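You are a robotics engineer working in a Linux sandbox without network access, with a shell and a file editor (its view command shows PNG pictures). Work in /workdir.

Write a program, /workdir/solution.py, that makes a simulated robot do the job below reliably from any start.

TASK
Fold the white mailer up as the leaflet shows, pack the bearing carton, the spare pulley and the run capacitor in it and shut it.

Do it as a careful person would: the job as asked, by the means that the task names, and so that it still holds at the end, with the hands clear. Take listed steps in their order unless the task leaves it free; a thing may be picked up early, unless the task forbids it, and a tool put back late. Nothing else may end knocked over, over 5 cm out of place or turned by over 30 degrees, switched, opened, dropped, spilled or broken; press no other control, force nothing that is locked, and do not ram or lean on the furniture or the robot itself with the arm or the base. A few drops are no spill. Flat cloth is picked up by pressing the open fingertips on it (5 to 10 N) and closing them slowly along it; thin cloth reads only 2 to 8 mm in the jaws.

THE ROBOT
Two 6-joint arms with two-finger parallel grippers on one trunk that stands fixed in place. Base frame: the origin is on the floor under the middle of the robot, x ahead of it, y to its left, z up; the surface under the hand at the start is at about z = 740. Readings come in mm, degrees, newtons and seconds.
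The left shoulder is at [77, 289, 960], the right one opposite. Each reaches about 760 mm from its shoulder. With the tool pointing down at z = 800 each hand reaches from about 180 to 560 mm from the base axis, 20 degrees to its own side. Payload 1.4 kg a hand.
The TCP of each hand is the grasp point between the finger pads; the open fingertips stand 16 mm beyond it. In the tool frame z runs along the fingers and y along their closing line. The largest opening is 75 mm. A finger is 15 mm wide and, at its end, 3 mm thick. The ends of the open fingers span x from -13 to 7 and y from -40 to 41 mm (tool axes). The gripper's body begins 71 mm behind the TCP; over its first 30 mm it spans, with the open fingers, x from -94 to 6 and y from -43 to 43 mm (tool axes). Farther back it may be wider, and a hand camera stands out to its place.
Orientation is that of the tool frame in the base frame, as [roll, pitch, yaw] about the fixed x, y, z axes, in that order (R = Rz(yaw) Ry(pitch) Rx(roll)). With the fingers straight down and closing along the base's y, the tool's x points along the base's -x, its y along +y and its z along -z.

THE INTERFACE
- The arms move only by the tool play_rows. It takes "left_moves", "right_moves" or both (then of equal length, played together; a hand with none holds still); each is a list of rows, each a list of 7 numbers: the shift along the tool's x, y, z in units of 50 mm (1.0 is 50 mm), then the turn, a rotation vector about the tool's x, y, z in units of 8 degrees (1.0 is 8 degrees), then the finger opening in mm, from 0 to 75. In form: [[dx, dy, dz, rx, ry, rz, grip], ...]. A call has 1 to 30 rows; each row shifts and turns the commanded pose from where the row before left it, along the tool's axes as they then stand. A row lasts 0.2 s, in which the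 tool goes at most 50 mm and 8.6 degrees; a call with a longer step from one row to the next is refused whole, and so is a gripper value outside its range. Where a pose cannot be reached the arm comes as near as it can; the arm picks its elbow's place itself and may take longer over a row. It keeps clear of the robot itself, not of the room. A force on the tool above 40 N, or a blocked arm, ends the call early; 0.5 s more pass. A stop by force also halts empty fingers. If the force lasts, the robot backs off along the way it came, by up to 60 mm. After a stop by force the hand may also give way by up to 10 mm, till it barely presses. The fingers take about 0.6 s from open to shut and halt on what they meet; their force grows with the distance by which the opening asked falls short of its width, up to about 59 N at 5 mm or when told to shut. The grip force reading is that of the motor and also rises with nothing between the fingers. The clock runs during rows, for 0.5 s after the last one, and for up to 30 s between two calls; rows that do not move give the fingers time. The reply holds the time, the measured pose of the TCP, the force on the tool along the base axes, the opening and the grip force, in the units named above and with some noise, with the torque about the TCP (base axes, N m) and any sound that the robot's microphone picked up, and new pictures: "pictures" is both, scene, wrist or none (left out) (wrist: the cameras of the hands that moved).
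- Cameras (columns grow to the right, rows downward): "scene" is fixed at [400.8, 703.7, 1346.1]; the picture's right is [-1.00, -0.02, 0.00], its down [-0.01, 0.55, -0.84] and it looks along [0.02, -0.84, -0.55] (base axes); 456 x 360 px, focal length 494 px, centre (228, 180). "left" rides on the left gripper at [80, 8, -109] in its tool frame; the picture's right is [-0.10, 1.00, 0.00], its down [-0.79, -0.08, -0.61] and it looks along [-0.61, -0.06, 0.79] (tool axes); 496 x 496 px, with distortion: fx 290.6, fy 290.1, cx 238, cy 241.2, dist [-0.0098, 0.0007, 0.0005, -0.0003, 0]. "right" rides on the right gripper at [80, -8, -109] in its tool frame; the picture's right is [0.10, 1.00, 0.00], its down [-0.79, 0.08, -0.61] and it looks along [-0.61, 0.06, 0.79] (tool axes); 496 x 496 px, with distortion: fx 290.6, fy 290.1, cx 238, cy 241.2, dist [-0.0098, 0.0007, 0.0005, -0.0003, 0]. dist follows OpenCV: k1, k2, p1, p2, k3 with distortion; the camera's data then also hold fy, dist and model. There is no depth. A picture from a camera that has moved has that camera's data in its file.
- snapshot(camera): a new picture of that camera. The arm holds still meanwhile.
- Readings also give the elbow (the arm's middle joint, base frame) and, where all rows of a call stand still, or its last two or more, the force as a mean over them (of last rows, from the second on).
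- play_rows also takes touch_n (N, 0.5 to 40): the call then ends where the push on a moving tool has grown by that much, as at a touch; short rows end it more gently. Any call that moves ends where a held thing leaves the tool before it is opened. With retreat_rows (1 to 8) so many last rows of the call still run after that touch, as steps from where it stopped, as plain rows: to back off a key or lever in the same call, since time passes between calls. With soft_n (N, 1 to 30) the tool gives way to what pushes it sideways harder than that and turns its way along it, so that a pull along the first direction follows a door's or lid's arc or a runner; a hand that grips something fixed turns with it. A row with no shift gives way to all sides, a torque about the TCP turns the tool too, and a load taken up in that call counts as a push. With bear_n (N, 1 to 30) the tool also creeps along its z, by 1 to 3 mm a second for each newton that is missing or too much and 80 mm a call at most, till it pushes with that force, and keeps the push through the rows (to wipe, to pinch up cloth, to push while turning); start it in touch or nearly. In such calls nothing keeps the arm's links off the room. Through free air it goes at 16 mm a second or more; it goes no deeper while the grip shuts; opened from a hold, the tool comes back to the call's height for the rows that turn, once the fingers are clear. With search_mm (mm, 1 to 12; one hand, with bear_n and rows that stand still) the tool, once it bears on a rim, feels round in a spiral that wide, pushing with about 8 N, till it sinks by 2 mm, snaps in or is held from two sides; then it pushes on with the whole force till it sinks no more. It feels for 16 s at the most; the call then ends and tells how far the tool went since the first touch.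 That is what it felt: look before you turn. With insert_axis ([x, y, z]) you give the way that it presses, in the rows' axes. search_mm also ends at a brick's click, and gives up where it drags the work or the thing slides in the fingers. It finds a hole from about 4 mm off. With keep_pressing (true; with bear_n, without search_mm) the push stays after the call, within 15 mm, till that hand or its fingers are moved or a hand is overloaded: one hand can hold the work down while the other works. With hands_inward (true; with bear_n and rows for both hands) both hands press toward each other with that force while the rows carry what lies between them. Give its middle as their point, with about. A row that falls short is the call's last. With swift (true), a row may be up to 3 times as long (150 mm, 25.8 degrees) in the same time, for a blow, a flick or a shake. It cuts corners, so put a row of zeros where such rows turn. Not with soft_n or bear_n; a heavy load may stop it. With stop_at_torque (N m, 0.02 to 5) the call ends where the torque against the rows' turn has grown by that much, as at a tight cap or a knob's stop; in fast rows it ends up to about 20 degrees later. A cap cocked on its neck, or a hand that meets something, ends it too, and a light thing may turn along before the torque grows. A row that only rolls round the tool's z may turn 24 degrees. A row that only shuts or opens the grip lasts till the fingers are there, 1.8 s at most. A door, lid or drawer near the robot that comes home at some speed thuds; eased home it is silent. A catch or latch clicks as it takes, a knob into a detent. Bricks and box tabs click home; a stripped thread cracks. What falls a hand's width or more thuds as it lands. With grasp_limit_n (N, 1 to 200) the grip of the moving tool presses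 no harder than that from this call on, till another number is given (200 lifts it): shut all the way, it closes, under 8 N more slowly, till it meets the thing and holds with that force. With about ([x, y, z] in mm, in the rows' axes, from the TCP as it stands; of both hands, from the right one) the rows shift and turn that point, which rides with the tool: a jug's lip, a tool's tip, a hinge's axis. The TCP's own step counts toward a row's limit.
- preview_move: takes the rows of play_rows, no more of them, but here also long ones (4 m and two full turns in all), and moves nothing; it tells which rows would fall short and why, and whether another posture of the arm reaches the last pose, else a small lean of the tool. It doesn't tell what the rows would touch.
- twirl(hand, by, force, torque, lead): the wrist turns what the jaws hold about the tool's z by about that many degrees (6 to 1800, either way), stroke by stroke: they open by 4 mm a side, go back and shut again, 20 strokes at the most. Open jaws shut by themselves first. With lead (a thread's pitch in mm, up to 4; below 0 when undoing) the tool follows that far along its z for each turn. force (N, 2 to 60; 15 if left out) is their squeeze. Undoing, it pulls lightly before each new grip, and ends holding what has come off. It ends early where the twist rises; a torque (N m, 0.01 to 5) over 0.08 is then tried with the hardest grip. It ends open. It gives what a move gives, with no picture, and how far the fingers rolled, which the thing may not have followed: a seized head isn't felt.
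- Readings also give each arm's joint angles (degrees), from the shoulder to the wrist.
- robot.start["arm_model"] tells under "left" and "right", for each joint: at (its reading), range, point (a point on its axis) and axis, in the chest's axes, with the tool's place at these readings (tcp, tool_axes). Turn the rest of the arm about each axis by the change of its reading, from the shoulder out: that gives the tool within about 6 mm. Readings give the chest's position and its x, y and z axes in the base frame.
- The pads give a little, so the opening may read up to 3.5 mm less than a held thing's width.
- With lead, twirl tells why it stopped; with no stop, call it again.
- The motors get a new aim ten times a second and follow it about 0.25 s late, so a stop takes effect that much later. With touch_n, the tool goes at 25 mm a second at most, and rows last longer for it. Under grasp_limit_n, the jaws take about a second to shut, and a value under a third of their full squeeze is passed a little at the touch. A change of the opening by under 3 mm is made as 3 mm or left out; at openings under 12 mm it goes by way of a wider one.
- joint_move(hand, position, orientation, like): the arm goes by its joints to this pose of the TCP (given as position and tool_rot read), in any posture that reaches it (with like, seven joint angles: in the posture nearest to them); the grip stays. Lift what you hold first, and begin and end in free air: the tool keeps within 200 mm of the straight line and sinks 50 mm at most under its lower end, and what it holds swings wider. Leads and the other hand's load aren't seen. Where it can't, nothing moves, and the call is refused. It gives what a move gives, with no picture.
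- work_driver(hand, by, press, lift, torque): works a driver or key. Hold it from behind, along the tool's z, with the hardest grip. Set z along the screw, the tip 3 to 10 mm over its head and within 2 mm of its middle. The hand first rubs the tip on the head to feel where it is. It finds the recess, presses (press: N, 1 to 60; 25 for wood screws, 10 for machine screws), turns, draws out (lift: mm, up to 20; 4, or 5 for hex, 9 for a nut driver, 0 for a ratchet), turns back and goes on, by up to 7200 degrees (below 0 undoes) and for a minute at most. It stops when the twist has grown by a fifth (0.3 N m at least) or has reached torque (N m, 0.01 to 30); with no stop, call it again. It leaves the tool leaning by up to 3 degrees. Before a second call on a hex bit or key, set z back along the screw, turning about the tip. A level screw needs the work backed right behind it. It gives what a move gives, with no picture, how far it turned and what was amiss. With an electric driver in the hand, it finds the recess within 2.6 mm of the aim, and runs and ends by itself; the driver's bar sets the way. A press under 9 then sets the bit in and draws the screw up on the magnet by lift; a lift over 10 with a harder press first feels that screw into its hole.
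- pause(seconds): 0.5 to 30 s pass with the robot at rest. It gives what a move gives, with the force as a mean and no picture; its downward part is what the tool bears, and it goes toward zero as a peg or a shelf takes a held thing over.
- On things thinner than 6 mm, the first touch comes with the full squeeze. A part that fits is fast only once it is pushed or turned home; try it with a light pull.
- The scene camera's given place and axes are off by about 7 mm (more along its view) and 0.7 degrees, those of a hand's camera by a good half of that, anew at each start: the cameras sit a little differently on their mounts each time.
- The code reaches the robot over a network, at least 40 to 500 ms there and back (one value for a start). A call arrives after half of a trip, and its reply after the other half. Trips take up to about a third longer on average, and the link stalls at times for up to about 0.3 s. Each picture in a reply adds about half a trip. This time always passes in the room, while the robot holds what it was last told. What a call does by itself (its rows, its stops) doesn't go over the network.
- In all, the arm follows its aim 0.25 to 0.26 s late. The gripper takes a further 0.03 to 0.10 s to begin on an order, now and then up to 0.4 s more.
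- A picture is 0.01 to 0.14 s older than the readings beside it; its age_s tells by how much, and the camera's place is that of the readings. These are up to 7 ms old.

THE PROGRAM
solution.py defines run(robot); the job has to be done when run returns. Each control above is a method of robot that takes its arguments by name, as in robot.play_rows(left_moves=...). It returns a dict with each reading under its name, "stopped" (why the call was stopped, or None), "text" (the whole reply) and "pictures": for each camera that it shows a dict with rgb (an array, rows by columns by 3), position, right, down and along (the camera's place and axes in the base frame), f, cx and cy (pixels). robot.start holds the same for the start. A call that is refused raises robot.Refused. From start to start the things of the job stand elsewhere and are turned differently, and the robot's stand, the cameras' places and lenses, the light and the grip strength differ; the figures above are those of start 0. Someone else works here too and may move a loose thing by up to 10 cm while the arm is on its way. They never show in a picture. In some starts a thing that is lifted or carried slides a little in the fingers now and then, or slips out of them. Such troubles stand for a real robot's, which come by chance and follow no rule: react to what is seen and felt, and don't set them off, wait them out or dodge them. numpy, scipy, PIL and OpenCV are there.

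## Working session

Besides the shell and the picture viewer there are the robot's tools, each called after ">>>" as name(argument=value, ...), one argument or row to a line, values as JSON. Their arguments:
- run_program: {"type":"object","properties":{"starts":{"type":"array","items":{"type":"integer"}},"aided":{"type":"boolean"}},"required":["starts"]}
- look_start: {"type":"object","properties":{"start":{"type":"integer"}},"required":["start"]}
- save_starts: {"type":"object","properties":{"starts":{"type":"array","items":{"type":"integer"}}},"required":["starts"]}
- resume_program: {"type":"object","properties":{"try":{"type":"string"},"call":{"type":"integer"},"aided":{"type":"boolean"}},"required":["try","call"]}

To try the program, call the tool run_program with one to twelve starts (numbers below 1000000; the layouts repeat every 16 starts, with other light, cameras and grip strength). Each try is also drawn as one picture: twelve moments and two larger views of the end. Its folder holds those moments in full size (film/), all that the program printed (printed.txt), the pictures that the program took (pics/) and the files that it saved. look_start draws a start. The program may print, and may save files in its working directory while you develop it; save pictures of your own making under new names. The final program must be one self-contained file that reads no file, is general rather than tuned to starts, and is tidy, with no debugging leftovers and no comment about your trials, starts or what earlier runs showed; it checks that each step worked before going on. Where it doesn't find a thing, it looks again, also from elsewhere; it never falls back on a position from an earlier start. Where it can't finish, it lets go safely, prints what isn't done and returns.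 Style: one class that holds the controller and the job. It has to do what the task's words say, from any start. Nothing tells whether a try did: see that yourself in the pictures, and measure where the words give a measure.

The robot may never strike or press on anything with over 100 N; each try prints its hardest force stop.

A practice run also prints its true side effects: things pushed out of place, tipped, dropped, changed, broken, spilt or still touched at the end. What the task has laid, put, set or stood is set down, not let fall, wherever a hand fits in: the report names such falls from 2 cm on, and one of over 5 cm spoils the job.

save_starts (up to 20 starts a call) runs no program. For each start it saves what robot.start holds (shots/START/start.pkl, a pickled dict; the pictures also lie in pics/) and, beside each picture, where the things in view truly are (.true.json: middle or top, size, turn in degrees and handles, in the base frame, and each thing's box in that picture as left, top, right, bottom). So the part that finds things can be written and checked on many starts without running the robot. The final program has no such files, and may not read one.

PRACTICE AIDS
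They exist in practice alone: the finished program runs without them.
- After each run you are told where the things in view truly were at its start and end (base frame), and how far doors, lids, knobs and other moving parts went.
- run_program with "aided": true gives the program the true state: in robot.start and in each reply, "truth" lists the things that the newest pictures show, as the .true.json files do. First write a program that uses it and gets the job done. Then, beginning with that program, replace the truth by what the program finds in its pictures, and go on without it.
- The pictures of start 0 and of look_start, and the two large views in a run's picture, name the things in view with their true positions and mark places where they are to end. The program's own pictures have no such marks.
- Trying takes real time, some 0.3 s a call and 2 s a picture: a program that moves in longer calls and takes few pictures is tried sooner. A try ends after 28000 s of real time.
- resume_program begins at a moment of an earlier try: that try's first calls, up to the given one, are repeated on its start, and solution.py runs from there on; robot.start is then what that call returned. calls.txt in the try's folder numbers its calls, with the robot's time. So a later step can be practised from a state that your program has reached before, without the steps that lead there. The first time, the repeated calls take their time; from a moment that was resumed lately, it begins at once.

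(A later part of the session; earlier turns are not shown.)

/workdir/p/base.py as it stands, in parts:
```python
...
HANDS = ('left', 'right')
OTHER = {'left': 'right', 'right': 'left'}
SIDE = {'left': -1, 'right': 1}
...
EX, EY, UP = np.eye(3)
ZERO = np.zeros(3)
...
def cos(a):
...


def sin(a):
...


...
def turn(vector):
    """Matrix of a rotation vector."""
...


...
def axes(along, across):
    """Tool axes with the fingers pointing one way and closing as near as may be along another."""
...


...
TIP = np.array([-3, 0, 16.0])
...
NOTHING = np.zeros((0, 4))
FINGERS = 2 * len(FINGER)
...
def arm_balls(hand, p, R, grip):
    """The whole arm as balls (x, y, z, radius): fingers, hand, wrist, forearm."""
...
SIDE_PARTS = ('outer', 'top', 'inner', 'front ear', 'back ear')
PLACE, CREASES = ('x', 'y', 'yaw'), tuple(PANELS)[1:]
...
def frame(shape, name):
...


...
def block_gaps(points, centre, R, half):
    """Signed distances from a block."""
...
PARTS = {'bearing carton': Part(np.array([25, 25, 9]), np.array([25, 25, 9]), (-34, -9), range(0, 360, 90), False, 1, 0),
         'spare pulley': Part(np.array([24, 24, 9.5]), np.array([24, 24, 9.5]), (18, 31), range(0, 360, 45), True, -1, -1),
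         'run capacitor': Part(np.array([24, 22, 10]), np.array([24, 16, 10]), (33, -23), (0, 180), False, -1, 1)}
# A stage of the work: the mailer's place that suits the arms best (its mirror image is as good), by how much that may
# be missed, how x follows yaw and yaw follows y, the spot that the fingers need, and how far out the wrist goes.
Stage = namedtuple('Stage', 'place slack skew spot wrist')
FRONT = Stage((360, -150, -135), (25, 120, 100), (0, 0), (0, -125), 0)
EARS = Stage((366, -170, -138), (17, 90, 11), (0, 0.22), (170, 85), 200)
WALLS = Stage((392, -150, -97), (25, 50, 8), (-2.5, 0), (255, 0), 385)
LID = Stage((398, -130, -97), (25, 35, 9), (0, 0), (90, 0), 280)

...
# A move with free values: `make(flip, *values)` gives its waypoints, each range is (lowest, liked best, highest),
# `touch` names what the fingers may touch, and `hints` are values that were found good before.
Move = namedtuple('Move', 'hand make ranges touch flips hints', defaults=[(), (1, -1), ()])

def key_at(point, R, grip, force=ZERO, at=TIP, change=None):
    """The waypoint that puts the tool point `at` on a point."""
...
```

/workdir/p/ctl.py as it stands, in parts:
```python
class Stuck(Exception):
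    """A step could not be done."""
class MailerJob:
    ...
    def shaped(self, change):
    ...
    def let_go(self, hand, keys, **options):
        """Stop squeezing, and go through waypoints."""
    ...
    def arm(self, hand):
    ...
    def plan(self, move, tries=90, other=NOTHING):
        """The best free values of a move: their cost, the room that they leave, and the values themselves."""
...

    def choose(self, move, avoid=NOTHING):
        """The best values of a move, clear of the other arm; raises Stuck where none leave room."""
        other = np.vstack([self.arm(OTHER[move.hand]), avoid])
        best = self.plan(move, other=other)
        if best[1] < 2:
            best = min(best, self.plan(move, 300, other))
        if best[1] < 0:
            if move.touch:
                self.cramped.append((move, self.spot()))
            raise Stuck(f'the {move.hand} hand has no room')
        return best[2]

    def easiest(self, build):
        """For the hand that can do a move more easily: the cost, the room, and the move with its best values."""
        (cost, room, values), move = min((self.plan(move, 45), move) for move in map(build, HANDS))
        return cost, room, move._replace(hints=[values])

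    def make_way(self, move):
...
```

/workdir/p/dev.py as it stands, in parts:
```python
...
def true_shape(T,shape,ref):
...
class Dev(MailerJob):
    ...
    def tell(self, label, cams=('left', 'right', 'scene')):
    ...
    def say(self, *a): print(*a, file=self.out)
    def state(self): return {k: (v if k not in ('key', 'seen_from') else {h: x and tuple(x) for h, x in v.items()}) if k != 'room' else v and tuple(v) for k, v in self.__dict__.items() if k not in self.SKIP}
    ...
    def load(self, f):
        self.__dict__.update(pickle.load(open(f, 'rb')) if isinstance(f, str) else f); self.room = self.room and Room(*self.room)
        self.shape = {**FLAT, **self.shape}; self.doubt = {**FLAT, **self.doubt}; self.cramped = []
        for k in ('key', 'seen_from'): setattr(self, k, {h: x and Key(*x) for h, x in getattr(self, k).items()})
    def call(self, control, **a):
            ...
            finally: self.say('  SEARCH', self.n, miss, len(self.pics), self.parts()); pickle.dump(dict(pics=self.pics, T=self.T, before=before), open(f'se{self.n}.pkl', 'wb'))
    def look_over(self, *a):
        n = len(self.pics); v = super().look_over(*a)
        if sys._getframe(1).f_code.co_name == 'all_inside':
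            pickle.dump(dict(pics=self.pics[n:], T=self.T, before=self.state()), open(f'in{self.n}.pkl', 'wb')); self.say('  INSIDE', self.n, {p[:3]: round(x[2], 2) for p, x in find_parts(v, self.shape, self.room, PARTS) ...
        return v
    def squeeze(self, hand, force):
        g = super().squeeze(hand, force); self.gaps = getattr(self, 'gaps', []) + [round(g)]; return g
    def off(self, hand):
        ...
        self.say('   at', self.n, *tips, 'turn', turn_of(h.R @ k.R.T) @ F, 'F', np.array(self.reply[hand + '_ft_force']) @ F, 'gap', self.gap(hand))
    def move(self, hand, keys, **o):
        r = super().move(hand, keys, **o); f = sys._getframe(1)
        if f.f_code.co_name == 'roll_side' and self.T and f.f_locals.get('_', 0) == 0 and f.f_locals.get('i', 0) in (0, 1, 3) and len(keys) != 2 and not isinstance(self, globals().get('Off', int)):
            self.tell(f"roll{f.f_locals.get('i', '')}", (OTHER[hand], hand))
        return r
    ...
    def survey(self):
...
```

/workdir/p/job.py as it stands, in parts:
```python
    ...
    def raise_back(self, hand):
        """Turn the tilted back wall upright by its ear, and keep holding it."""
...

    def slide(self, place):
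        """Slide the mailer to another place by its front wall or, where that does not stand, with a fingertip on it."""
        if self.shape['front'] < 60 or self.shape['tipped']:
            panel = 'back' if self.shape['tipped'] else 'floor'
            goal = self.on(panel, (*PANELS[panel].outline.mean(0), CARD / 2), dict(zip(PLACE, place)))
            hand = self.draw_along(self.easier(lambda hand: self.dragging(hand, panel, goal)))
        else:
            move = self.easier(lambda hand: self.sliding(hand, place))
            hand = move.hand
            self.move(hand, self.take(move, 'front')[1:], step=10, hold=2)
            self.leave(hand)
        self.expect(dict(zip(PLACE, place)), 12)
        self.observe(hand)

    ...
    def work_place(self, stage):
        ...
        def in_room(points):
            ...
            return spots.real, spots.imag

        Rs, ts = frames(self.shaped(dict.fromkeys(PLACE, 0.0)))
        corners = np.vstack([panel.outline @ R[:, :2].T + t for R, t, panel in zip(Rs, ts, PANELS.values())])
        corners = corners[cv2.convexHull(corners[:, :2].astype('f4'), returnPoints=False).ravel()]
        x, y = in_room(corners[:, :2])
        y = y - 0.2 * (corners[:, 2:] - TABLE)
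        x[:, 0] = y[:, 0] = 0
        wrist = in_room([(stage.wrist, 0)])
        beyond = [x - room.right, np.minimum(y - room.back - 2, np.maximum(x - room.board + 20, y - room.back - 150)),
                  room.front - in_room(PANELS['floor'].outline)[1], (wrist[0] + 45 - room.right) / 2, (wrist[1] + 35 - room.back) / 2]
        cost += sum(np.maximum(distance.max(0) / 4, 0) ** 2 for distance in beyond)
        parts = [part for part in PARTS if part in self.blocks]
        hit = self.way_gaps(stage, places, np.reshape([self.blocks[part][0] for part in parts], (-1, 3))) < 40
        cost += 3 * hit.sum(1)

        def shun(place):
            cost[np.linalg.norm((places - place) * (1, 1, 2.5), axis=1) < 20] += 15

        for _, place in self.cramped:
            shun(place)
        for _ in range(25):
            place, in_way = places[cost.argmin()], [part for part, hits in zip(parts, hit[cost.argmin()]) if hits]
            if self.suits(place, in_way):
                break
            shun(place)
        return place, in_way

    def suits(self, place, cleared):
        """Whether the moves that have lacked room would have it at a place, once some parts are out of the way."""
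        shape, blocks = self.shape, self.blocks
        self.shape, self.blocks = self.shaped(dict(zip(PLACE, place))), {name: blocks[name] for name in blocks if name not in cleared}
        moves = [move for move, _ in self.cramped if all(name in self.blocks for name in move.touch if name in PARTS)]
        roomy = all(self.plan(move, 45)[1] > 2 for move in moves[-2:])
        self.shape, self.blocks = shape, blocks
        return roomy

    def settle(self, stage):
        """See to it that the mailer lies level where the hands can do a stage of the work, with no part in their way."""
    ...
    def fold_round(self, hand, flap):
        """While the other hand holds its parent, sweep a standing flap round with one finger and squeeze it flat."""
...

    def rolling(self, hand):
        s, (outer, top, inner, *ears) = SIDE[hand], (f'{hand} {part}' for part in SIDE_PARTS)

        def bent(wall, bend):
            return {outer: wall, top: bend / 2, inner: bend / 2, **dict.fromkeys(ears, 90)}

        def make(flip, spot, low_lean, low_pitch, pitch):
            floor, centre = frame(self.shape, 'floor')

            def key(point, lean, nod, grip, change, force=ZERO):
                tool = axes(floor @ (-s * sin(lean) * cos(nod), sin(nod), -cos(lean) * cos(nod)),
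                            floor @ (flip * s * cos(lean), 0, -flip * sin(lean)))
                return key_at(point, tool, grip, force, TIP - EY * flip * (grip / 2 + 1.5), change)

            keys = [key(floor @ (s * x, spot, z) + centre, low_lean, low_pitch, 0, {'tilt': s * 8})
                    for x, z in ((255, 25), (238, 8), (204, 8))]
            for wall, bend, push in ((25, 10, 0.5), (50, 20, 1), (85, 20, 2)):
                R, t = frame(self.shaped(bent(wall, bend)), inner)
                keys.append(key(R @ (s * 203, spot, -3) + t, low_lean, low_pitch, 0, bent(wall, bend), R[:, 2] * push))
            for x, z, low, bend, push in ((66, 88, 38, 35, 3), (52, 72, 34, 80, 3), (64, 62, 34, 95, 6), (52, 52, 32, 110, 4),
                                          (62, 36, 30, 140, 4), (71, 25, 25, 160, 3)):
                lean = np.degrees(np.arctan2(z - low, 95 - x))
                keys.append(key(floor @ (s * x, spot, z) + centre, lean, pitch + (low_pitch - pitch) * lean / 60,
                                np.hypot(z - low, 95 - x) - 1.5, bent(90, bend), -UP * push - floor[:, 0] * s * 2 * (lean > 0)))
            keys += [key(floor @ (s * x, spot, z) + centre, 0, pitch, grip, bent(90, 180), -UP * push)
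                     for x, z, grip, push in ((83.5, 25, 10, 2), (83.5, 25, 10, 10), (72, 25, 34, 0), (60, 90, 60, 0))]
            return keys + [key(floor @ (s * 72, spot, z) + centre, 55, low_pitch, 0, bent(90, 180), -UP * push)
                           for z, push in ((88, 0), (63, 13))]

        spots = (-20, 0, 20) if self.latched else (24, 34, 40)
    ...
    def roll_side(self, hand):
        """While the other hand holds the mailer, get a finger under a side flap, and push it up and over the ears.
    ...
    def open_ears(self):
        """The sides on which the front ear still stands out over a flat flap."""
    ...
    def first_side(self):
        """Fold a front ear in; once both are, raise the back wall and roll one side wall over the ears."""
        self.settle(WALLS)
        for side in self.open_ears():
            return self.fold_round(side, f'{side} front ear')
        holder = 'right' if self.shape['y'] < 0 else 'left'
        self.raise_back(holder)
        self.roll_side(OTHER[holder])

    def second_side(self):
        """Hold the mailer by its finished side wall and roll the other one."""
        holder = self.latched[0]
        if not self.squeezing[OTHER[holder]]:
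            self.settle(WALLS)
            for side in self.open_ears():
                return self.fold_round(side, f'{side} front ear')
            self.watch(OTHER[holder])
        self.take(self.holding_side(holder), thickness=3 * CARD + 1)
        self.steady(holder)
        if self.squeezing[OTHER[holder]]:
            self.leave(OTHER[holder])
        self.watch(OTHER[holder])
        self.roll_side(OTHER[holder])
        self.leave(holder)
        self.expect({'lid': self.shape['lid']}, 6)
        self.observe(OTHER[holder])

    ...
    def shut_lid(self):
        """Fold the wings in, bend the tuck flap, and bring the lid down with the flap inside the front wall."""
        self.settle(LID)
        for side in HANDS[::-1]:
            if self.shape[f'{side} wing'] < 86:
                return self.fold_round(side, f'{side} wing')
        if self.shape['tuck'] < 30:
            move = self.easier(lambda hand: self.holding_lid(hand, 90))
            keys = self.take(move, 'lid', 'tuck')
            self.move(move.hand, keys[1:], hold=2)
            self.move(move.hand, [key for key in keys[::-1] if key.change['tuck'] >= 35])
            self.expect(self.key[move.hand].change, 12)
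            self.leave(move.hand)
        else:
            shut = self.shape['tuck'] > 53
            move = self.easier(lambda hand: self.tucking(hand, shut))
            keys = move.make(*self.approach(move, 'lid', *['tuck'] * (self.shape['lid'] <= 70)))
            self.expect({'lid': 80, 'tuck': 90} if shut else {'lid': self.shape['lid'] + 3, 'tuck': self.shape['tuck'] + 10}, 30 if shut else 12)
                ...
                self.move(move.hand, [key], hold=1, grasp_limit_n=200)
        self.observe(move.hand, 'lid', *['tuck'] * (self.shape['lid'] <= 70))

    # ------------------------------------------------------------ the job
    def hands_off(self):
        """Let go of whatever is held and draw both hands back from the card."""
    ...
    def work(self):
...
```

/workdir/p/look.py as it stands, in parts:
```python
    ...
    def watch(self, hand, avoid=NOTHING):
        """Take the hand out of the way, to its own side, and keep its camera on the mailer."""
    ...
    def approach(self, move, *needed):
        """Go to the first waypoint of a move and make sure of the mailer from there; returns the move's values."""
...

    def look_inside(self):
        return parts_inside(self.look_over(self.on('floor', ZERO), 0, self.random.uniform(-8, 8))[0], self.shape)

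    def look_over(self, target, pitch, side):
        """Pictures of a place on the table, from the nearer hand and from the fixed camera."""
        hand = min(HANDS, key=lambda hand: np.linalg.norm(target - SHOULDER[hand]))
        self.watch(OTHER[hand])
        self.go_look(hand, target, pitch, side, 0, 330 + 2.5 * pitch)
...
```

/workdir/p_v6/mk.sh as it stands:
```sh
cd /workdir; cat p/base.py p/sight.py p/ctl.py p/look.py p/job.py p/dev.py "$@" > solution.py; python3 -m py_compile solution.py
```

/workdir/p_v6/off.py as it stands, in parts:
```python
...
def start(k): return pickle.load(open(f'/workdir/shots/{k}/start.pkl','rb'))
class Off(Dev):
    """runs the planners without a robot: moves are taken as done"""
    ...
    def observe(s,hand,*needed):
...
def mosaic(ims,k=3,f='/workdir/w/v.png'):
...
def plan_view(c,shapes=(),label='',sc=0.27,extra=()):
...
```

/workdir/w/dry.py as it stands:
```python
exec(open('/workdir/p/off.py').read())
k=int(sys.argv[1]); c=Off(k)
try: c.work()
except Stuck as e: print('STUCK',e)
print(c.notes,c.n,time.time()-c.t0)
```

```bash
cd /workdir; python3 - <<'E'
import re
s=open('p/job.py').read()
old=s[s.index("    def rolling(self, hand):"):s.index("            for x, z, low, bend, push in ((66, 88")]
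new='''    def rolling(self, hand):
        """Lifting a side flap by its inner wall or, if it has been bent before, by its outer one, and rolling it over."""
        s, (outer, top, inner, *ears) = SIDE[hand], (f'{hand} {part}' for part in SIDE_PARTS)
        panel, under = (outer, 141) if self.shape[top] + self.shape[inner] > 35 else (inner, 203)

        def bent(wall, bend):
            return {outer: wall, top: bend / 2, inner: bend / 2, **dict.fromkeys(ears, 90)}

        def make(flip, spot, low_lean, low_pitch, pitch):
            floor, centre = frame(self.shape, 'floor')

            def key(point, lean, nod, grip, change, force=ZERO):
                tool = axes(floor @ (-s * sin(lean) * cos(nod), sin(nod), -cos(lean) * cos(nod)),
                            floor @ (flip * s * cos(lean), 0, -flip * sin(lean)))
                return key_at(point, tool, grip, force, TIP - EY * flip * (grip / 2 + 1.5), change)

            keys = [key(floor @ (s * (under + x), spot, z) + centre, low_lean, low_pitch, 0, {'tilt': s * 8})
                    for x, z in ((52, 25), (35, 8), (1, 8))]
            for wall, bend, push in ((25, 10, 0.5), (50, 20, 1), (85, 20, 2)):
                R, t = frame(self.shaped(bent(wall, bend)), panel)
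                keys.append(key(R @ (s * under, spot, -3) + t, low_lean, low_pitch, 0, bent(wall, bend), R[:, 2] * push))
'''
s=s.replace(old,new)
open('p/job.py','w').write(s)

s=open('p/dev.py').read()
old=s[s.index("    def look_over(self, *a):"):s.index("    def squeeze(self, hand, force):")]
new='''    def look_inside(self):
        self.T = {}; n = len(self.pics); r = super().look_inside(); F, c = frame(true_shape(self.T, self.shape, self.ref), 'floor')
        pickle.dump(dict(pics=self.pics[n:], T=self.T, before=self.state()), open(f'in{self.n}.pkl', 'wb'))
        self.say('  INSIDE', self.n, {p[:3]: np.round(x).astype(int).tolist() for p, x in r.items()}, 'true', {p[:3]: np.round((turn(UP * self.ref[2]) @ self.T[p]['centre'] + (*self.ref[:2], 0) - c) @ F).astype(int).tolist() for p in PARTS if p in self.T})
        return r
    def shift_inside(self, *a): r = super().shift_inside(*a); self.say('  SHIFT', self.n, a, r); return r
'''
s=s.replace(old,new)
s=s.replace("self.cramped = []\n        for k in ('key'","self.cramped = []; self.packed = set(self.packed)\n        for k in ('key'")
old=s[s.index("    def move(self, hand, keys, **o):"):s.index("    def slide(self, place)")]
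new='''    ABORT = {}
    def move(self, hand, keys, **o):
        r = super().move(hand, keys, **o); f = sys._getframe(1)
        if f.f_code.co_name == 'roll_side' and self.T and f.f_locals.get('_', 0) == 0 and f.f_locals.get('i', 0) in (0, 1, 3) and len(keys) != 2 and not isinstance(self, globals().get('Off', int)):
            self.tell(f"roll{f.f_locals.get('i', '')}", (OTHER[hand], hand))
            if self.ABORT.get(len(self.latched)) == f.f_locals.get('i', -1):
                del self.ABORT[len(self.latched)]; k = f.f_locals['keys']; self.let_go(hand, [k[-2]._replace(p=k[-2].p + f.f_locals['outward'] * 50 + UP * 30)], step=15); raise Stuck('forced')
        return r
'''
s=s.replace(old,new)
open('p/dev.py','w').write(s)
E
sed -n '/^def parts_inside/,/^$/p' p/sight.py; sed -n '/^def parts_inside/,$p' p/sight.py | head -60
cat > p/xall.py <<'E'
def exp(c):
    try: c.survey(); c.work(); c.say('DONE')
    except Stuck as e: c.say('STUCK', e)
    c.hands_off()
    for h in HANDS: c.watch(h)
E
(time python3 w/dryall.py "range(16)") 2>&1 | cut -c1-230
```

```text
def parts_inside(view, shape):
    """Where in the folded mailer the parts lie.  In its shade, colour tells the carton and the pulley, print the capacitor."""
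    floor, middle = frame(shape, 'floor')
    points = grid(middle + 20 * UP, floor, 82, 1)
    x, y = np.moveaxis((points - middle) @ floor, 2, 0)[:2]
    (red, weight), (warmth, _) = (from_above(view, image, points) for image in (view.red, view.warmth))
    hidden = (hits(shape, view.t, points.reshape(-1, 3)) < 0).any(0).reshape(x.shape)
    free = cv2.erode(((weight > 0) & ~hidden & (np.abs(y) < 57)).astype('u1'), np.ones((7, 7))) > 0
    if free.sum() < 6000:
        return {}
    cool = np.percentile(warmth[free], 60) - warmth
    blue = cv2.dilate(ramp(cool, 0.3, 0.6), np.ones((5, 5)))
    fine = cv2.blur(np.abs(cv2.GaussianBlur(red, (0, 0), 0.6) - cv2.GaussianBlur(red, (0, 0), 1.6)), (5, 5))
    found = {}
    for part, look, size in (('bearing carton', blue, 55), ('spare pulley', ramp(cool, 0.025, 0.07), 47),
                             ('run capacitor', ramp(fine / np.percentile(fine[free], 30), 1.7, 3.8), 37)):
        disc = cv2.getStructuringElement(cv2.MORPH_ELLIPSE, (size, size))
        share = cv2.filter2D(look * free, -1, disc / disc.sum(), borderType=cv2.BORDER_CONSTANT)
        best = share > share.max() - 0.03
        if share.max() > 0.66:
            found[part] = x[best].mean(), y[best].mean()
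            free &= np.hypot(x - found[part][0], y - found[part][1]) > 29
        free &= cv2.dilate(blue, np.ones((7, 7))) < 0.5
    return found
def parts_inside(view, shape):
    """Where in the folded mailer the parts lie.  In its shade, colour tells the carton and the pulley, print the capacitor."""
    floor, middle = frame(shape, 'floor')
    points = grid(middle + 20 * UP, floor, 82, 1)
    x, y = np.moveaxis((points - middle) @ floor, 2, 0)[:2]
    (red, weight), (warmth, _) = (from_above(view, image, points) for image in (view.red, view.warmth))
    hidden = (hits(shape, view.t, points.reshape(-1, 3)) < 0).any(0).reshape(x.shape)
    free = cv2.erode(((weight > 0) & ~hidden & (np.abs(y) < 57)).astype('u1'), np.ones((7, 7))) > 0
    if free.sum() < 6000:
        return {}
    cool = np.percentile(warmth[free], 60) - warmth
    blue = cv2.dilate(ramp(cool, 0.3, 0.6), np.ones((5, 5)))
    fine = cv2.blur(np.abs(cv2.GaussianBlur(red, (0, 0), 0.6) - cv2.GaussianBlur(red, (0, 0), 1.6)), (5, 5))
    found = {}
    for part, look, size in (('bearing carton', blue, 55), ('spare pulley', ramp(cool, 0.025, 0.07), 47),
                             ('run capacitor', ramp(fine / np.percentile(fine[free], 30), 1.7, 3.8), 37)):
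        disc = cv2.getStructuringElement(cv2.MORPH_ELLIPSE, (size, size))
        share = cv2.filter2D(look * free, -1, disc / disc.sum(), borderType=cv2.BORDER_CONSTANT)
        best = share > share.max() - 0.03
        if share.max() > 0.66:
            found[part] = x[best].mean(), y[best].mean()
            free &= np.hypot(x - found[part][0], y - found[part][1]) > 29
        free &= cv2.dilate(blue, np.ones((7, 7))) < 0.5
    return found
multiprocessing.pool.RemoteTraceback: 
"""
Traceback (most recent call last):
  File "/workdir/w/dryall.py", line 5, in one
    try: c.work()
         ~~~~~~^^
  File "<string>", line 2078, in work
  File "<string>", line 2188, in repeat
  File "<string>", line 2051, in repeat
  File "<string>", line 2187, in marked
  File "<string>", line 2028, in shut_lid
TypeError: can't multiply sequence by non-int of type 'numpy.bool'
"""

The above exception was the direct cause of the following exception:

Traceback (most recent call last):
  File "/workdir/w/dryall.py", line 9, in <module>
    with Pool(2) as p: mosaic(p.map(one,eval(sys.argv[1]),1),4)
                              ~~~~~^^^^^^^^^^^^^^^^^^^^^^^^^
TypeError: can't multiply sequence by non-int of type 'numpy.bool'

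real	7m11.131s
user	11m59.278s
sys	0m9.444s
```

```bash
cd /workdir; python3 - <<'E'
s=open('p/job.py').read()
s=s.replace("""keys = move.make(*self.approach(move, 'lid', *['tuck'] * (self.shape['lid'] <= 70)))""","""keys = move.make(*self.approach(move, *self.lid_creases()))""")
s=s.replace("""        self.observe(move.hand, 'lid', *['tuck'] * (self.shape['lid'] <= 70))
""","""        self.observe(move.hand, *self.lid_creases())

    def lid_creases(self):
        \"\"\"The creases that tell how far the lid is; a tuck flap that is inside cannot be seen.\"\"\"
        return ('lid',) if self.shape['lid'] > 70 else ('lid', 'tuck')
""")
open('p/job.py','w').write(s)
E
cat > w/dryall.py <<'E'
exec(open('/workdir/p/off.py').read())
from multiprocessing import Pool
def one(k):
    c=Off(k,True,'r' in sys.argv[2:]); c0=Off(k,True,False); end='ok'
    try: c.work()
    except Stuck as e: end='STUCK '+str(e)
    except Exception: end=traceback.format_exc()[-400:]
    print(k,end,c.n,' '.join(c.notes),'|',' '.join(f'{n}{r}' for n,r in c.rooms if r<3),flush=True)
    return plan_view(c0,c.plans[:2],str(k),extra=c.arrows)
with Pool(2) as p: mosaic(p.map(one,eval(sys.argv[1]),1),4)
E
(time python3 w/dryall.py "range(16)") 2>&1 | cut -c1-230
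```

```text
0 ok 319 drag s 597>648 slide[388,-150,-96] drag r 634>497 | r:overbending2
1 ok 353 drag s 549>615 drag r 691>658 drag r 658>602 slide[364,-180,-140] slide[388,-165,-96] drag r 602>532 | l:fetching1
2 ok 325 drag b 537>623 slide[364,-180,-140] slide[388,-150,-96] | 
3 ok 331 drag s 696>644 slide[364,-165,-136] slide[372,-150,-92] drag r 521>517 | 
4 ok 384 slide[348,75,-52] slide[364,150,-48] drag b 417>498 slide[404,180,-72] TROUBLE make the first side wall: no room rolling drag s 428>459 slide[372,195,-84] slide[396,135,-84] | l:lifting2 r:rolling-18
5 ok 364 drag b 586>631 slide[340,-195,-140] TROUBLE tilt the back wall up: no room lifting drag s 589>642 slide[364,-165,-136] slide[388,-135,-96] drag b 631>503 | r:lifting-3 r:fetching2
6 ok 328 drag s 651>565 slide[364,-180,-140] slide[380,-165,-96] | 
7 ok 324 drag s 707>541 drag b 740>636 slide[388,-150,-96] | r:fetching2
8 ok 343 slide[364,-135,-128] TROUBLE tilt the back wall up: no room lifting slide[364,-105,-124] drag b 387>491 slide[388,150,-84] drag r 330>411 | r:lifting-3
9 ok 359 drag b 703>658 drag b 658>509 drag s 714>622 slide[364,-180,-140] drag b 509>548 slide[388,-150,-96] | 
10 ok 334 drag b 672>631 slide[364,-180,-140] slide[364,-150,-92] drag r 627>502 | 
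11 ok 326 slide[356,-165,-136] slide[388,-150,-96] | r:pinching2
13 ok 327 drag s 658>626 slide[364,-180,-140] slide[380,-150,-92] drag r 581>522 | 
12 ok 377 slide[340,0,-61] drag s 428>478 slide[364,150,-48] drag b 383>458 slide[396,195,-80] TROUBLE make the first side wall: no room rolling slide[372,195,-84] slide[356,195,-96] slide[396,135,-84] | r:rolling-7 r:rolling0
14 ok 399 drag s 698>501 slide[340,-180,-148] TROUBLE tilt the back wall up: no room lifting slide[348,-180,-156] slide[364,-195,-144] drag b 538>537 slide[348,-165,-92] TROUBLE make the second side wall: no room rolling slide[388
15 ok 449 slide[332,60,-73] TROUBLE tilt the back wall up: no room lifting drag s 490>443 slide[332,150,-56] slide[332,90,-56] slide[348,75,-44] slide[380,75,-44] slide[348,75,-44] slide[380,75,-44] slide[348,75,-44] slide[364,135

real	7m38.054s
user	12m56.025s
sys	0m10.449s
```

```bash
cd /workdir; (python3 w/dry.py 15 > w/d15.txt 2>&1 &  python3 w/dry.py 4 > w/d4.txt 2>&1; wait); grep -v "^==" w/d15.txt | cut -c1-400 | tail -75
```

```text
  SLIDE 2 [332.  60. -73.]
  plan l dragging [1.2 7.2] 1 [20.9 20.6 22.2]
  plan l pinching [25.6  3.5] (-1, 1) [50.5 -9.6 43.1]
  plan l pinching [25.5  3.3] (-1, 1) [ 51.4 -11.4  44.7]
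  plan l overbending [65.   5.5] 1 [ 60.  -33.7  20.4  20.2]
  plan l pinching [9.9 6.5] (1, 1) [ 84.9 -21.7  43.6]
  plan l pinching [10.1  6.7] (1, 1) [ 84.8 -21.5  43.4]
  plan l pinching [1.2 6.9] (-1, 1) [ 85.1 -10.1  47.9]
  plan l pinching [1.2 6.8] (-1, 1) [84.7 -9.9 48. ]
  plan r lifting [2457.9   -8. ] 1 [ 6.1 76.  70. ]
     [ 32.  78. -75.  88.  10.  14.] room -8 {}
     [ 33.  81. -69.  82.  10.  15.] room -2 {}
     [ 42.  39.  57. -65.  -9.  10.] room -5 {'table': -6}
TROUBLE tilt the back wall up no room lifting
  DRAG 73 spare pulley [502. 301.] [397. 496.]
  plan l dragging [ 0.  24.4] 1 [ 0. 22. 22.]
  SLIDE 82 [332. 150. -56.]
  plan l sliding [0.  9.2] 1 [0. 0.]
  SLIDE 93 [332.  90. -56.]
  plan l sliding [0.  9.2] 1 [0. 0.]
  SLIDE 102 [348.  75. -44.]
  plan r sliding [0.  8.9] 1 [0. 0.]
  SLIDE 113 [380.  75. -44.]
  plan l sliding [ 0.  14.9] 1 [0. 0.]
  SLIDE 124 [348.  75. -44.]
  plan l sliding [ 0.  14.9] 1 [0. 0.]
  SLIDE 132 [380.  75. -44.]
  plan l sliding [ 0.  14.9] 1 [0. 0.]
  SLIDE 140 [348.  75. -44.]
  plan l sliding [ 0.  14.9] 1 [0. 0.]
  plan l lifting [49.8  2. ] -1 [44.6 90.  82.2]
  DRAG 159 run capacitor [323. 439.] [263. 469.]
  plan l dragging [9.  6.7] 1 [-55.   21.9  15.2]
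  SLIDE 167 [396. 195. -80.]
  plan l sliding [ 0.  14.9] 1 [0. 0.]
  plan r holding_front [ 0.3 15.2] -1 [52.3 25. ]
  plan l sweeping [ 4.7 15.9] -1 [-92.5  26.9 -17.2]
  plan l holding_front [ 0.1 15.9] 1 [55.  22.3]
  plan r sweeping [ 1.6 16.8] -1 [-91.9  31.    0.3]
  plan l lifting [7.2 8.4] -1 [45.3 85.3 90. ]
  plan r rolling [1585.6   -6.5] -1 [24.  49.  50.6 37.7]
     [ 21.  47.  45. -66.  19.  47.] room 22 {'besi': -10}
     [ 24.  51.  43. -69.  17.  48.] room 19 {'table': -1, 'besi': 2}
     [ 29.  52.  40. -68.  12.  51.] room 20 {'table': -1}
TROUBLE make the first side wall no room rolling
  SLIDE 228 [372. 195. -84.]
  plan l sliding [ 0.  37.5] 1 [0. 0.]
  SLIDE 238 [356. 210. -84.]
  plan l sliding [ 0.  34.7] 1 [0. 0.]
  plan l lifting [ 6.  11.7] -1 [46.4 85.2 90. ]
  plan r rolling [10.2  8.3] -1 [31.1 49.1 43.8 44.2]
  plan r holding_side [0.7 7.4] -1 [-5.8 18.8]
  plan l rolling [77.2  2.8] 1 [20.  49.  31.3 43.5]
  SLIDE 315 [396. 135. -84.]
  plan l sliding [ 0.  35.5] 1 [0. 0.]
  plan l carrying [26.2  5.8] (0, -1) [15.  0.]
  plan l carrying [13.5 11.4] (0, -1) [39.6  6. ]
  plan l carrying [75.3  3.8] (270, -1) [19.9  0.5]
  plan l holding_lid [0.8 6.6] 1 [21.8 21.5  1.7]
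  plan r sweeping [23.5  6.4] 1 [193.7  52.2  -2.1]
  plan r holding_lid [2.1 7.1] 1 [24.9 51.7  3. ]
  plan l sweeping [0.9 6.6] 1 [188.7  60.   -3. ]
  plan r holding_lid [4.9 6.9] 1 [14.2 52.4  0.4]
  plan l tucking [0.7 7.4] -1 [ 0.  13.8]
  plan l tucking [6.5 6.8] 1 [-0.4 14. ]
['slide[332,60,-73]', 'TROUBLE tilt the back wall up: no room lifting', 'drag s 490>443', 'slide[332,150,-56]', 'slide[332,90,-56]', 'slide[348,75,-44]', 'slide[380,75,-44]', 'slide[348,75,-44]', 'slide[380,75,-44]', 'slide[348,75,-44]', 'drag r 364>337', 'slide[396,195,-80]', 'TROUBLE make the first side wall: no room rolling', 'slide[372,195,-84]', 'slide[356,210,-84]', 'slide[396,135,-84]'] 445
```

View /workdir/w/v.png

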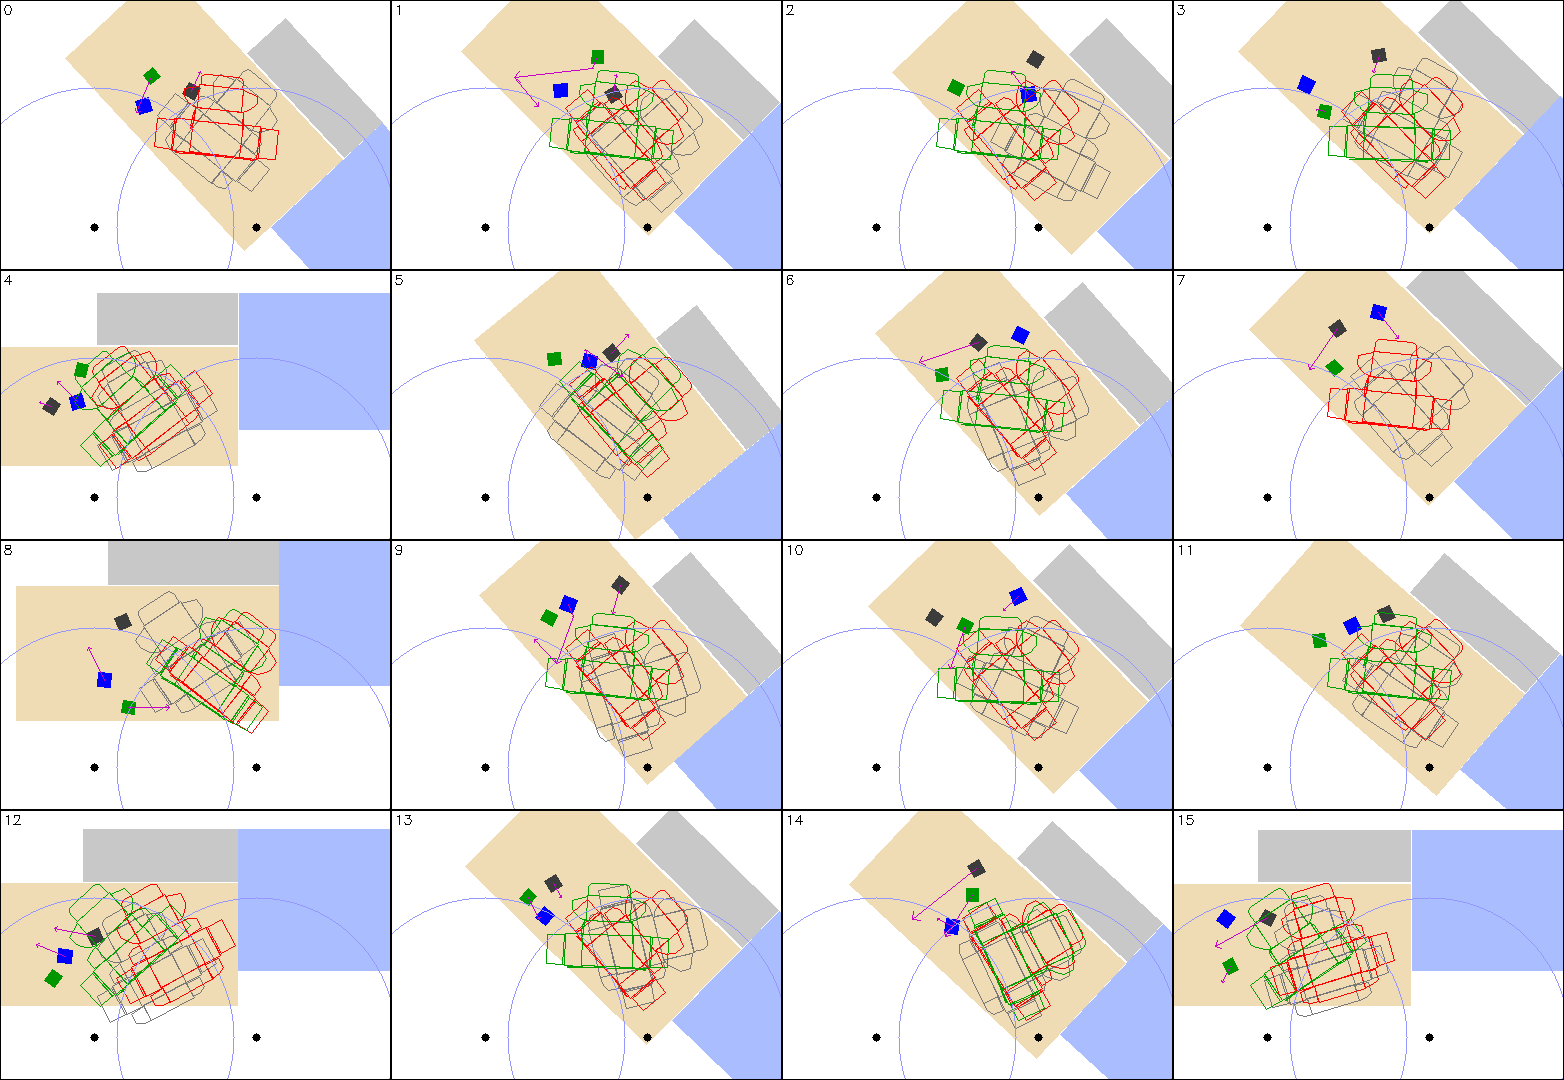

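```bash
cd /workdir; python3 - <<'E'
s=open('p/base.py').read()
s=s.replace("""# `touch` names what the fingers may touch, and `hints` are values that were found good before.
Move = namedtuple('Move', 'hand make ranges touch flips hints', defaults=[(), (1, -1), ()])""",
"""# `touch` names what the fingers may touch, `hints` are values that were found good before, and `twins` would do as well.
Move = namedtuple('Move', 'hand make ranges touch flips hints twins', defaults=[(), (1, -1), (), ()])""")
s=s.replace("(255, 0), 385)","(255, 0), 410)")
open('p/base.py','w').write(s)
s=open('p/ctl.py').read()
s=s.replace("""        (cost, room, values), move = min((self.plan(move, 45), move) for move in map(build, HANDS))
        return cost, room, move._replace(hints=[values])
""","""        ((cost, room, values), move), (_, twin) = sorted((self.plan(move, 45), move) for move in map(build, HANDS))
        return cost, room, move._replace(hints=[values], twins=[twin])
""")
open('p/ctl.py','w').write(s)
s=open('p/job.py').read()
old=s[s.index("        for _, place in self.cramped:\n            shun(place)"):s.index("    def suits(self, place, cleared):")]
new='''        for _, place in self.cramped:
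            shun(place)
        choices = []
        for _ in range(25):
            choices.append((places[cost.argmin()], [part for part, hits in zip(parts, hit[cost.argmin()]) if hits]))
            if self.suits(*choices[-1]):
                return choices[-1]
            shun(choices[-1][0])
        return choices[0]

'''
s=s.replace(old,new)
s=s.replace("roomy = all(self.plan(move, 45)[1] > 2 for move in moves[-2:])","roomy = all(any(self.plan(way, 45)[1] > 2 for way in (move, *move.twins)) for move in moves[-2:])")
open('p/job.py','w').write(s)
E
(time python3 w/dryall.py "[15,14,4,12,8,5,0,10]") 2>&1 | cut -c1-420
```

```text
14 ok 376 drag s 698>501 slide[340,-180,-148] TROUBLE tilt the back wall up: no room lifting slide[348,-180,-156] slide[364,-195,-144] drag b 538>384 drag r 618>576 slide[388,-150,-96] | r:lifting-1
15 ok 373 slide[332,60,-73] TROUBLE tilt the back wall up: no room lifting drag s 490>443 slide[364,150,-48] drag r 364>329 slide[396,210,-76] TROUBLE make the first side wall: no room rolling slide[380,225,-80] slide[396,135,-84] | r:lifting-8 r:rolling0
4 ok 384 slide[348,75,-52] slide[364,150,-48] drag b 417>498 slide[404,195,-68] TROUBLE make the first side wall: no room rolling drag s 428>489 slide[388,225,-84] slide[396,135,-84] | l:lifting2 r:rolling-7
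12 ok 383 slide[340,0,-61] drag s 428>478 slide[364,150,-48] drag b 383>458 slide[404,210,-76] TROUBLE make the first side wall: no room rolling drag r 339>312 slide[388,225,-80] slide[396,135,-84] drag r 312>370 | r:rolling-2
8 ok 343 slide[364,-135,-128] TROUBLE tilt the back wall up: no room lifting slide[364,-105,-124] drag b 387>491 slide[388,150,-84] drag r 330>411 | r:lifting-3
5 ok 375 drag b 586>631 slide[340,-195,-140] TROUBLE tilt the back wall up: no room lifting slide[348,-135,-144] slide[364,-165,-136] slide[396,-135,-100] drag b 631>498 | r:lifting-3 r:lifting2
0 ok 319 drag s 597>648 slide[396,-150,-100] drag r 634>497 | r:overbending2
10 ok 334 drag b 672>631 slide[364,-180,-140] slide[364,-150,-92] drag r 627>502 | 

real	3m35.176s
user	6m25.010s
sys	0m6.359s
```

```bash
cd /workdir; cat > w/t20.py <<'E'
exec(open('/workdir/p/off.py').read())
c=Off(4,True,False); print(c.room.origin,c.room.right,c.room.front,c.blocks['beside'])
c.shape.update(front=86,back=90,**{f'{h} {e} ear':85 for h in HANDS for e in('front','back')})
for p in PARTS: del c.blocks[p]
for place in ((404,195,-68),(404,180,-72),(388,180,-84),(388,195,-84),(388,210,-84),(372,180,-90),(388,150,-84)):
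    c.shape.update(zip(PLACE,place)); m=c.rolling('right'); cost,room,v=c.plan(m,150); k=m.make(*v)[0]; b=arm_balls('right',k.p,k.R,0)
    g=block_gaps(b[:,:3],*c.blocks['beside'])-b[:,3]; F,t=frame(c.shape,'floor'); i=g.argmin()
    print(place,round(cost),round(room),np.round(v),i-FINGERS,round(g[i]),b[i].round(),((b[i,:3]-t)@F).round())
E
python3 w/t20.py
```

```text
[317.  68. 740.] 297.5 -137.5 (array([ 562., -532.,  730.]), array([[ 0.,  1.,  0.],
       [-1.,  0.,  0.],
       [ 0.,  0.,  1.]]), array([297.5, 252.5, 290. ]))
(404, 195, -68) 2618 -7 [-1. 27. 49. 31. 51.] 20 -11 [ 365. -219. 1040.   36.] [ 370. -191.  298.]
(404, 180, -72) 7729 -18 [-1. 40. 49. 53. 50.] 20 -22 [ 318. -226. 1031.   36.] [ 359. -208.  290.]
(388, 180, -84) 908 -2 [-1. 35. 49. 51. 45.] 16 -6 [ 315. -205.  877.   36.] [ 375. -113.  136.]
(388, 195, -84) 108 5 [-1. 27. 49. 49. 52.] 17 1 [ 282. -207.  897.   38.] [ 389. -148.  156.]
(388, 210, -84) 42 7 [-1. 26. 49. 46. 38.] 17 3 [ 293. -197.  904.   38.] [ 394. -137.  162.]
(372, 180, -90) 4973 -6 [ 1. 30. 60. 24. 32.] 14 1 [ 289. -204.  841.   36.] [384. -83.  99.]
(388, 150, -84) 6245 -16 [-1. 24. 49. 55. 37.] 14 -20 [ 325. -219.  856.   36.] [ 360. -101.  115.]
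```

```bash
cd /workdir; python3 - <<'E'
s=open('p/base.py').read()
s=s.replace("(0, -125), 0)","(0, -125), [(0, 0)])").replace("(170, 85), 200)","(170, 85), [(200, 0)])").replace("(255, 0), 410)","(255, 0), [(390, 0), (395, -160)])").replace("(90, 0), 280)","(90, 0), [(280, 0)])")
s=s.replace("and how far out the wrist goes.","and the spots that the right wrist needs.").replace("'place slack skew spot wrist'","'place slack skew spot wrists'")
open('p/base.py','w').write(s)
s=open('p/job.py').read()
s=s.replace("in_room([(stage.wrist, 0)])","in_room(stage.wrists)")
open('p/job.py','w').write(s)
E
grep -n "Stage(" p/base.py; (time python3 w/dryall.py "range(16)") 2>&1 | cut -c1-330
```

```text
307:FRONT = Stage((360, -150, -135), (25, 120, 100), (0, 0), (0, -125), [(0, 0)])
308:EARS = Stage((366, -170, -138), (17, 90, 11), (0, 0.22), (170, 85), [(200, 0)])
309:WALLS = Stage((392, -150, -97), (25, 50, 8), (-2.5, 0), (255, 0), [(390, 0), (395, -160)])
310:LID = Stage((398, -130, -97), (25, 35, 9), (0, 0), (90, 0), [(280, 0)])
0 ok 343 drag s 597>648 slide[372,-90,-84] slide[396,-135,-96] drag r 634>497 drag s 648>517 TROUBLE pack the parts: no room fetching slide[380,-120,-96] | r:overbending2 r:fetching0
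1 ok 377 drag s 549>615 drag r 691>658 drag r 658>602 slide[364,-180,-140] drag b 614>612 slide[420,-60,-96] slide[396,-135,-96] drag r 602>607 drag r 607>532 | l:fetching1
2 ok 325 drag b 537>623 slide[364,-180,-140] slide[388,-150,-96] | 
3 ok 355 drag s 696>644 slide[364,-165,-136] drag r 521>636 slide[428,-45,-96] slide[396,-135,-96] drag r 636>500 drag s 644>497 | r:fetching2
4 ok 360 slide[348,75,-52] slide[364,150,-48] drag b 417>498 drag s 428>489 slide[388,225,-84] slide[396,135,-84] | l:lifting2
5 ok 375 drag b 586>631 slide[340,-195,-140] TROUBLE tilt the back wall up: no room lifting slide[348,-135,-144] slide[364,-165,-136] slide[396,-150,-100] drag b 631>498 | r:lifting-3 r:lifting2
6 ok 343 drag s 651>565 slide[364,-180,-140] drag r 555>634 slide[412,-105,-96] drag r 634>520 | 
7 ok 344 drag s 707>541 drag b 740>636 drag r 578>622 slide[420,-60,-92] plough spare pulley slide[396,-135,-96] | r:fetching2
8 ok 343 slide[364,-135,-128] TROUBLE tilt the back wall up: no room lifting slide[364,-105,-124] drag b 387>491 slide[388,150,-84] drag r 330>411 | r:lifting-3
9 ok 359 drag b 703>658 drag b 658>509 drag s 714>622 slide[364,-180,-140] drag b 509>562 slide[404,-90,-96] | 
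10 ok 336 drag b 672>631 slide[364,-180,-140] slide[364,-150,-88] slide[396,-135,-96] | 
11 ok 339 slide[356,-165,-136] slide[372,-90,-88] slide[396,-135,-96] | r:pinching2
12 ok 376 slide[340,0,-61] drag s 428>478 slide[364,150,-48] drag b 383>433 slide[356,195,-96] TROUBLE make the first side wall: no room sweeping drag s 478>500 slide[372,210,-92] slide[396,135,-84] | r:sweeping-3
13 ok 337 drag s 658>626 slide[364,-180,-140] slide[412,-75,-88] plough bearing carton slide[404,-75,-84] slide[396,-135,-96] | 
14 ok 395 drag s 698>501 slide[340,-180,-148] TROUBLE tilt the back wall up: no room lifting slide[348,-180,-156] slide[364,-195,-144] drag b 538>371 drag r 618>594 slide[388,-60,-92] slide[396,-135,-96] drag r 594>502 | r:lifting-1
15 ok 349 slide[332,60,-73] TROUBLE tilt the back wall up: no room lifting drag s 490>443 slide[364,150,-48] drag r 364>345 slide[380,225,-80] slide[396,135,-84] | r:lifting-8

real	5m45.642s
user	10m58.213s
sys	0m10.251s
```

```bash
cd /workdir; python3 - <<'E'
s=open('p/base.py').read()
s=s.replace("(0, -125), [(0, 0)])","(0, -125), 0)").replace("(170, 85), [(200, 0)])","(170, 85), 200)").replace("(255, 0), [(390, 0), (395, -160)])","(255, 0), 395)").replace("(90, 0), [(280, 0)])","(90, 0), 280)")
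s=s.replace("and the spots that the right wrist needs.","and how far out the wrist goes.").replace("'place slack skew spot wrists'","'place slack skew spot wrist'")
open('p/base.py','w').write(s)
s=open('p/job.py').read()
s=s.replace("in_room(stage.wrists)","in_room([(stage.wrist, 0)])")
old=s[s.index("        self.settle(WALLS)\n        for side in self.open_ears():\n            return self.fold_round(side, f'{side} front ear')\n        holder"):s.index("    def second_side(self):")]
new='''        self.settle(WALLS)
        holder = 'right' if self.shape['y'] < 0 else 'left'
        if len(self.open_ears()) != 1:
            self.best_values(self.rolling(OTHER[holder]), NOTHING)
        for side in self.open_ears():
            return self.fold_round(side, f'{side} front ear')
        self.raise_back(holder)
        self.roll_side(OTHER[holder])

'''
s=s.replace(old,new)
open('p/job.py','w').write(s)
s=open('p/ctl.py').read()
old=s[s.index("    def choose(self, move, avoid=NOTHING):"):s.index("        best = self.plan(move, other=other)")]
new='''    def choose(self, move, avoid=NOTHING):
        """The best values of a move, clear of the other arm."""
        return self.best_values(move, np.vstack([self.arm(OTHER[move.hand]), avoid]))

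    def best_values(self, move, other):
        """The best values of a move; where none leave room, notes the mailer's place as cramped and raises Stuck."""
'''
s=s.replace(old,new)
open('p/ctl.py','w').write(s)
E
(time python3 w/dryall.py "[4,12,15,8,0,3,10,14]") 2>&1 | cut -c1-330
```

```text
4 ok 360 slide[348,75,-52] slide[364,150,-48] drag b 417>498 drag s 428>477 slide[388,210,-84] slide[396,135,-84] | l:lifting2
12 ok 373 slide[340,0,-61] drag s 428>478 slide[364,150,-48] drag b 383>458 slide[396,195,-80] TROUBLE make the first side wall: the right hand has no room drag r 339>312 slide[380,210,-84] slide[396,135,-84] drag r 312>370 | 
15 ok 349 slide[332,60,-73] TROUBLE tilt the back wall up: no room lifting drag s 490>443 slide[364,150,-48] drag r 364>353 slide[388,210,-80] slide[396,135,-84] | r:lifting-8
8 ok 343 slide[364,-135,-128] TROUBLE tilt the back wall up: no room lifting slide[364,-105,-124] drag b 387>491 slide[388,150,-84] drag r 330>411 | r:lifting-3
0 ok 323 drag s 597>648 slide[388,-135,-96] drag r 634>497 drag s 648>505 | r:overbending2
3 ok 331 drag s 696>644 slide[364,-165,-136] slide[372,-150,-92] drag r 521>517 | 
10 ok 334 drag b 672>631 slide[364,-180,-140] slide[364,-150,-92] drag r 627>502 | 
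14 ok 399 drag s 698>501 slide[340,-180,-148] TROUBLE tilt the back wall up: no room lifting slide[348,-180,-156] slide[364,-195,-144] drag b 538>537 slide[348,-165,-92] TROUBLE make the second side wall: no room rolling slide[388,-150,-96] drag r 618>499 | r:lifting-1 r:rolling-8

real	3m17.397s
user	6m7.895s
sys	0m5.220s
```

```bash
cd /workdir; cat > w/t21.py <<'E'
exec(open('/workdir/p/off.py').read())
import glob
for run in ('058_start3','058_start8'):
    n=[int(l.split()[1]) for l in open(f'/workdir/runs/{run}/out.txt') if l.startswith('==') and 'shut the lid' in l][0]
    for part,x,y in (('run capacitor',33,-36),('bearing carton',-34,-28),('spare pulley',56,20),('bearing carton',-56,-10),('spare pulley',10,-30)):
        c=Off(f'/workdir/runs/{run}/st{n}.pkl',False,True); c.packed=set(PARTS); c.blocks={k:v for k,v in c.blocks.items() if k not in PARTS}
        try: c.shift_inside(part,x,y)
        except Stuck as e: print('STUCK',e)
E
python3 w/t21.py
cat > p/xf.py <<'E'
def exp(c):
    here = np.r_[c.robot.start['left_position'], c.robot.start['right_position']]
    k = min(range(16), key=lambda k: np.abs(here - np.r_[[pickle.load(open(f'/workdir/shots/{k}/start.pkl', 'rb'))[h + '_position'] for h in HANDS]].ravel()).sum())
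    c.say('LAYOUT', k)
    if k == 6: c.ABORT = {1: 1}
    if k == 2: c.ABORT = {0: 1}
    if k == 9: PARTS['run capacitor'] = PARTS['run capacitor']._replace(slot=(33, -33))
    try: c.survey(); c.work(); c.say('DONE')
    except Stuck as e: c.say('STUCK', e)
    c.hands_off()
    for h in HANDS: c.watch(h)
E
python3 - <<'E'
import pickle
for k in range(16):
    s=pickle.load(open(f'/workdir/shots/{k}/start.pkl','rb')); print(k,s['left_position'],s['right_position'])
E
ls shots
```

```text
  plan r fetching [219.2   3.2] 180 [18.5 -3.1 -6.4]
  SHIFT 501 ('run capacitor', 33, -36) True
  plan r fetching [348.1   2.2] 180 [24.3  5.  -2.7]
  SHIFT 501 ('bearing carton', -34, -28) True
  SHIFT 491 ('spare pulley', 56, 20) False
  SHIFT 491 ('bearing carton', -56, -10) False
  plan r fetching [ 8.  12.2] 180 [ 24.5  -0.1 -12.8]
  SHIFT 501 ('spare pulley', 10, -30) True
  plan l fetching [238.8   3.1] 180 [ 22.2  -5.  -11.1]
  SHIFT 545 ('run capacitor', 33, -36) True
  plan l fetching [276.6   2.8] 180 [24.9  5.  -4.6]
  SHIFT 545 ('bearing carton', -34, -28) True
  SHIFT 535 ('spare pulley', 56, 20) False
  SHIFT 535 ('bearing carton', -56, -10) False
  plan l fetching [ 7.5 12.8] 180 [ 23.1  -0.  -11.8]
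  SHIFT 545 ('spare pulley', 10, -30) True
0 [319.5, 93.3, 952.0] [345.3, -187.7, 951.2]
1 [306.3, 386.3, 990.0] [309.2, -246.9, 995.6]
2 [273.2, -1.4, 952.5] [287.6, -304.2, 951.6]
3 [284.6, 431.2, 994.2] [336.9, -205.7, 951.4]
4 [292.8, 393.9, 951.3] [271.8, 8.6, 951.6]
5 [269.2, 42.3, 952.2] [314.7, -238.8, 976.4]
6 [378.6, 439.5, 949.9] [296.7, -260.4, 1008.0]
7 [289.2, 420.9, 981.3] [333.4, -210.9, 989.3]
8 [319.1, 228.8, 950.3] [268.8, -42.6, 951.5]
9 [372.5, 454.0, 950.1] [317.4, -232.2, 951.2]
10 [298.4, 401.2, 950.2] [307.8, -246.6, 951.7]
11 [370.1, 458.3, 951.4] [318.0, -234.2, 984.0]
12 [240.0, 312.4, 1006.2] [269.5, 37.1, 950.5]
13 [281.1, 434.3, 1013.0] [340.7, -197.9, 975.9]
14 [269.0, 48.8, 952.0] [313.1, -239.6, 951.6]
15 [327.2, 379.4, 950.9] [271.7, 26.9, 950.9]
0
1
10
11
12
13
14
15
2
3
4
5
6
7
8
9
```

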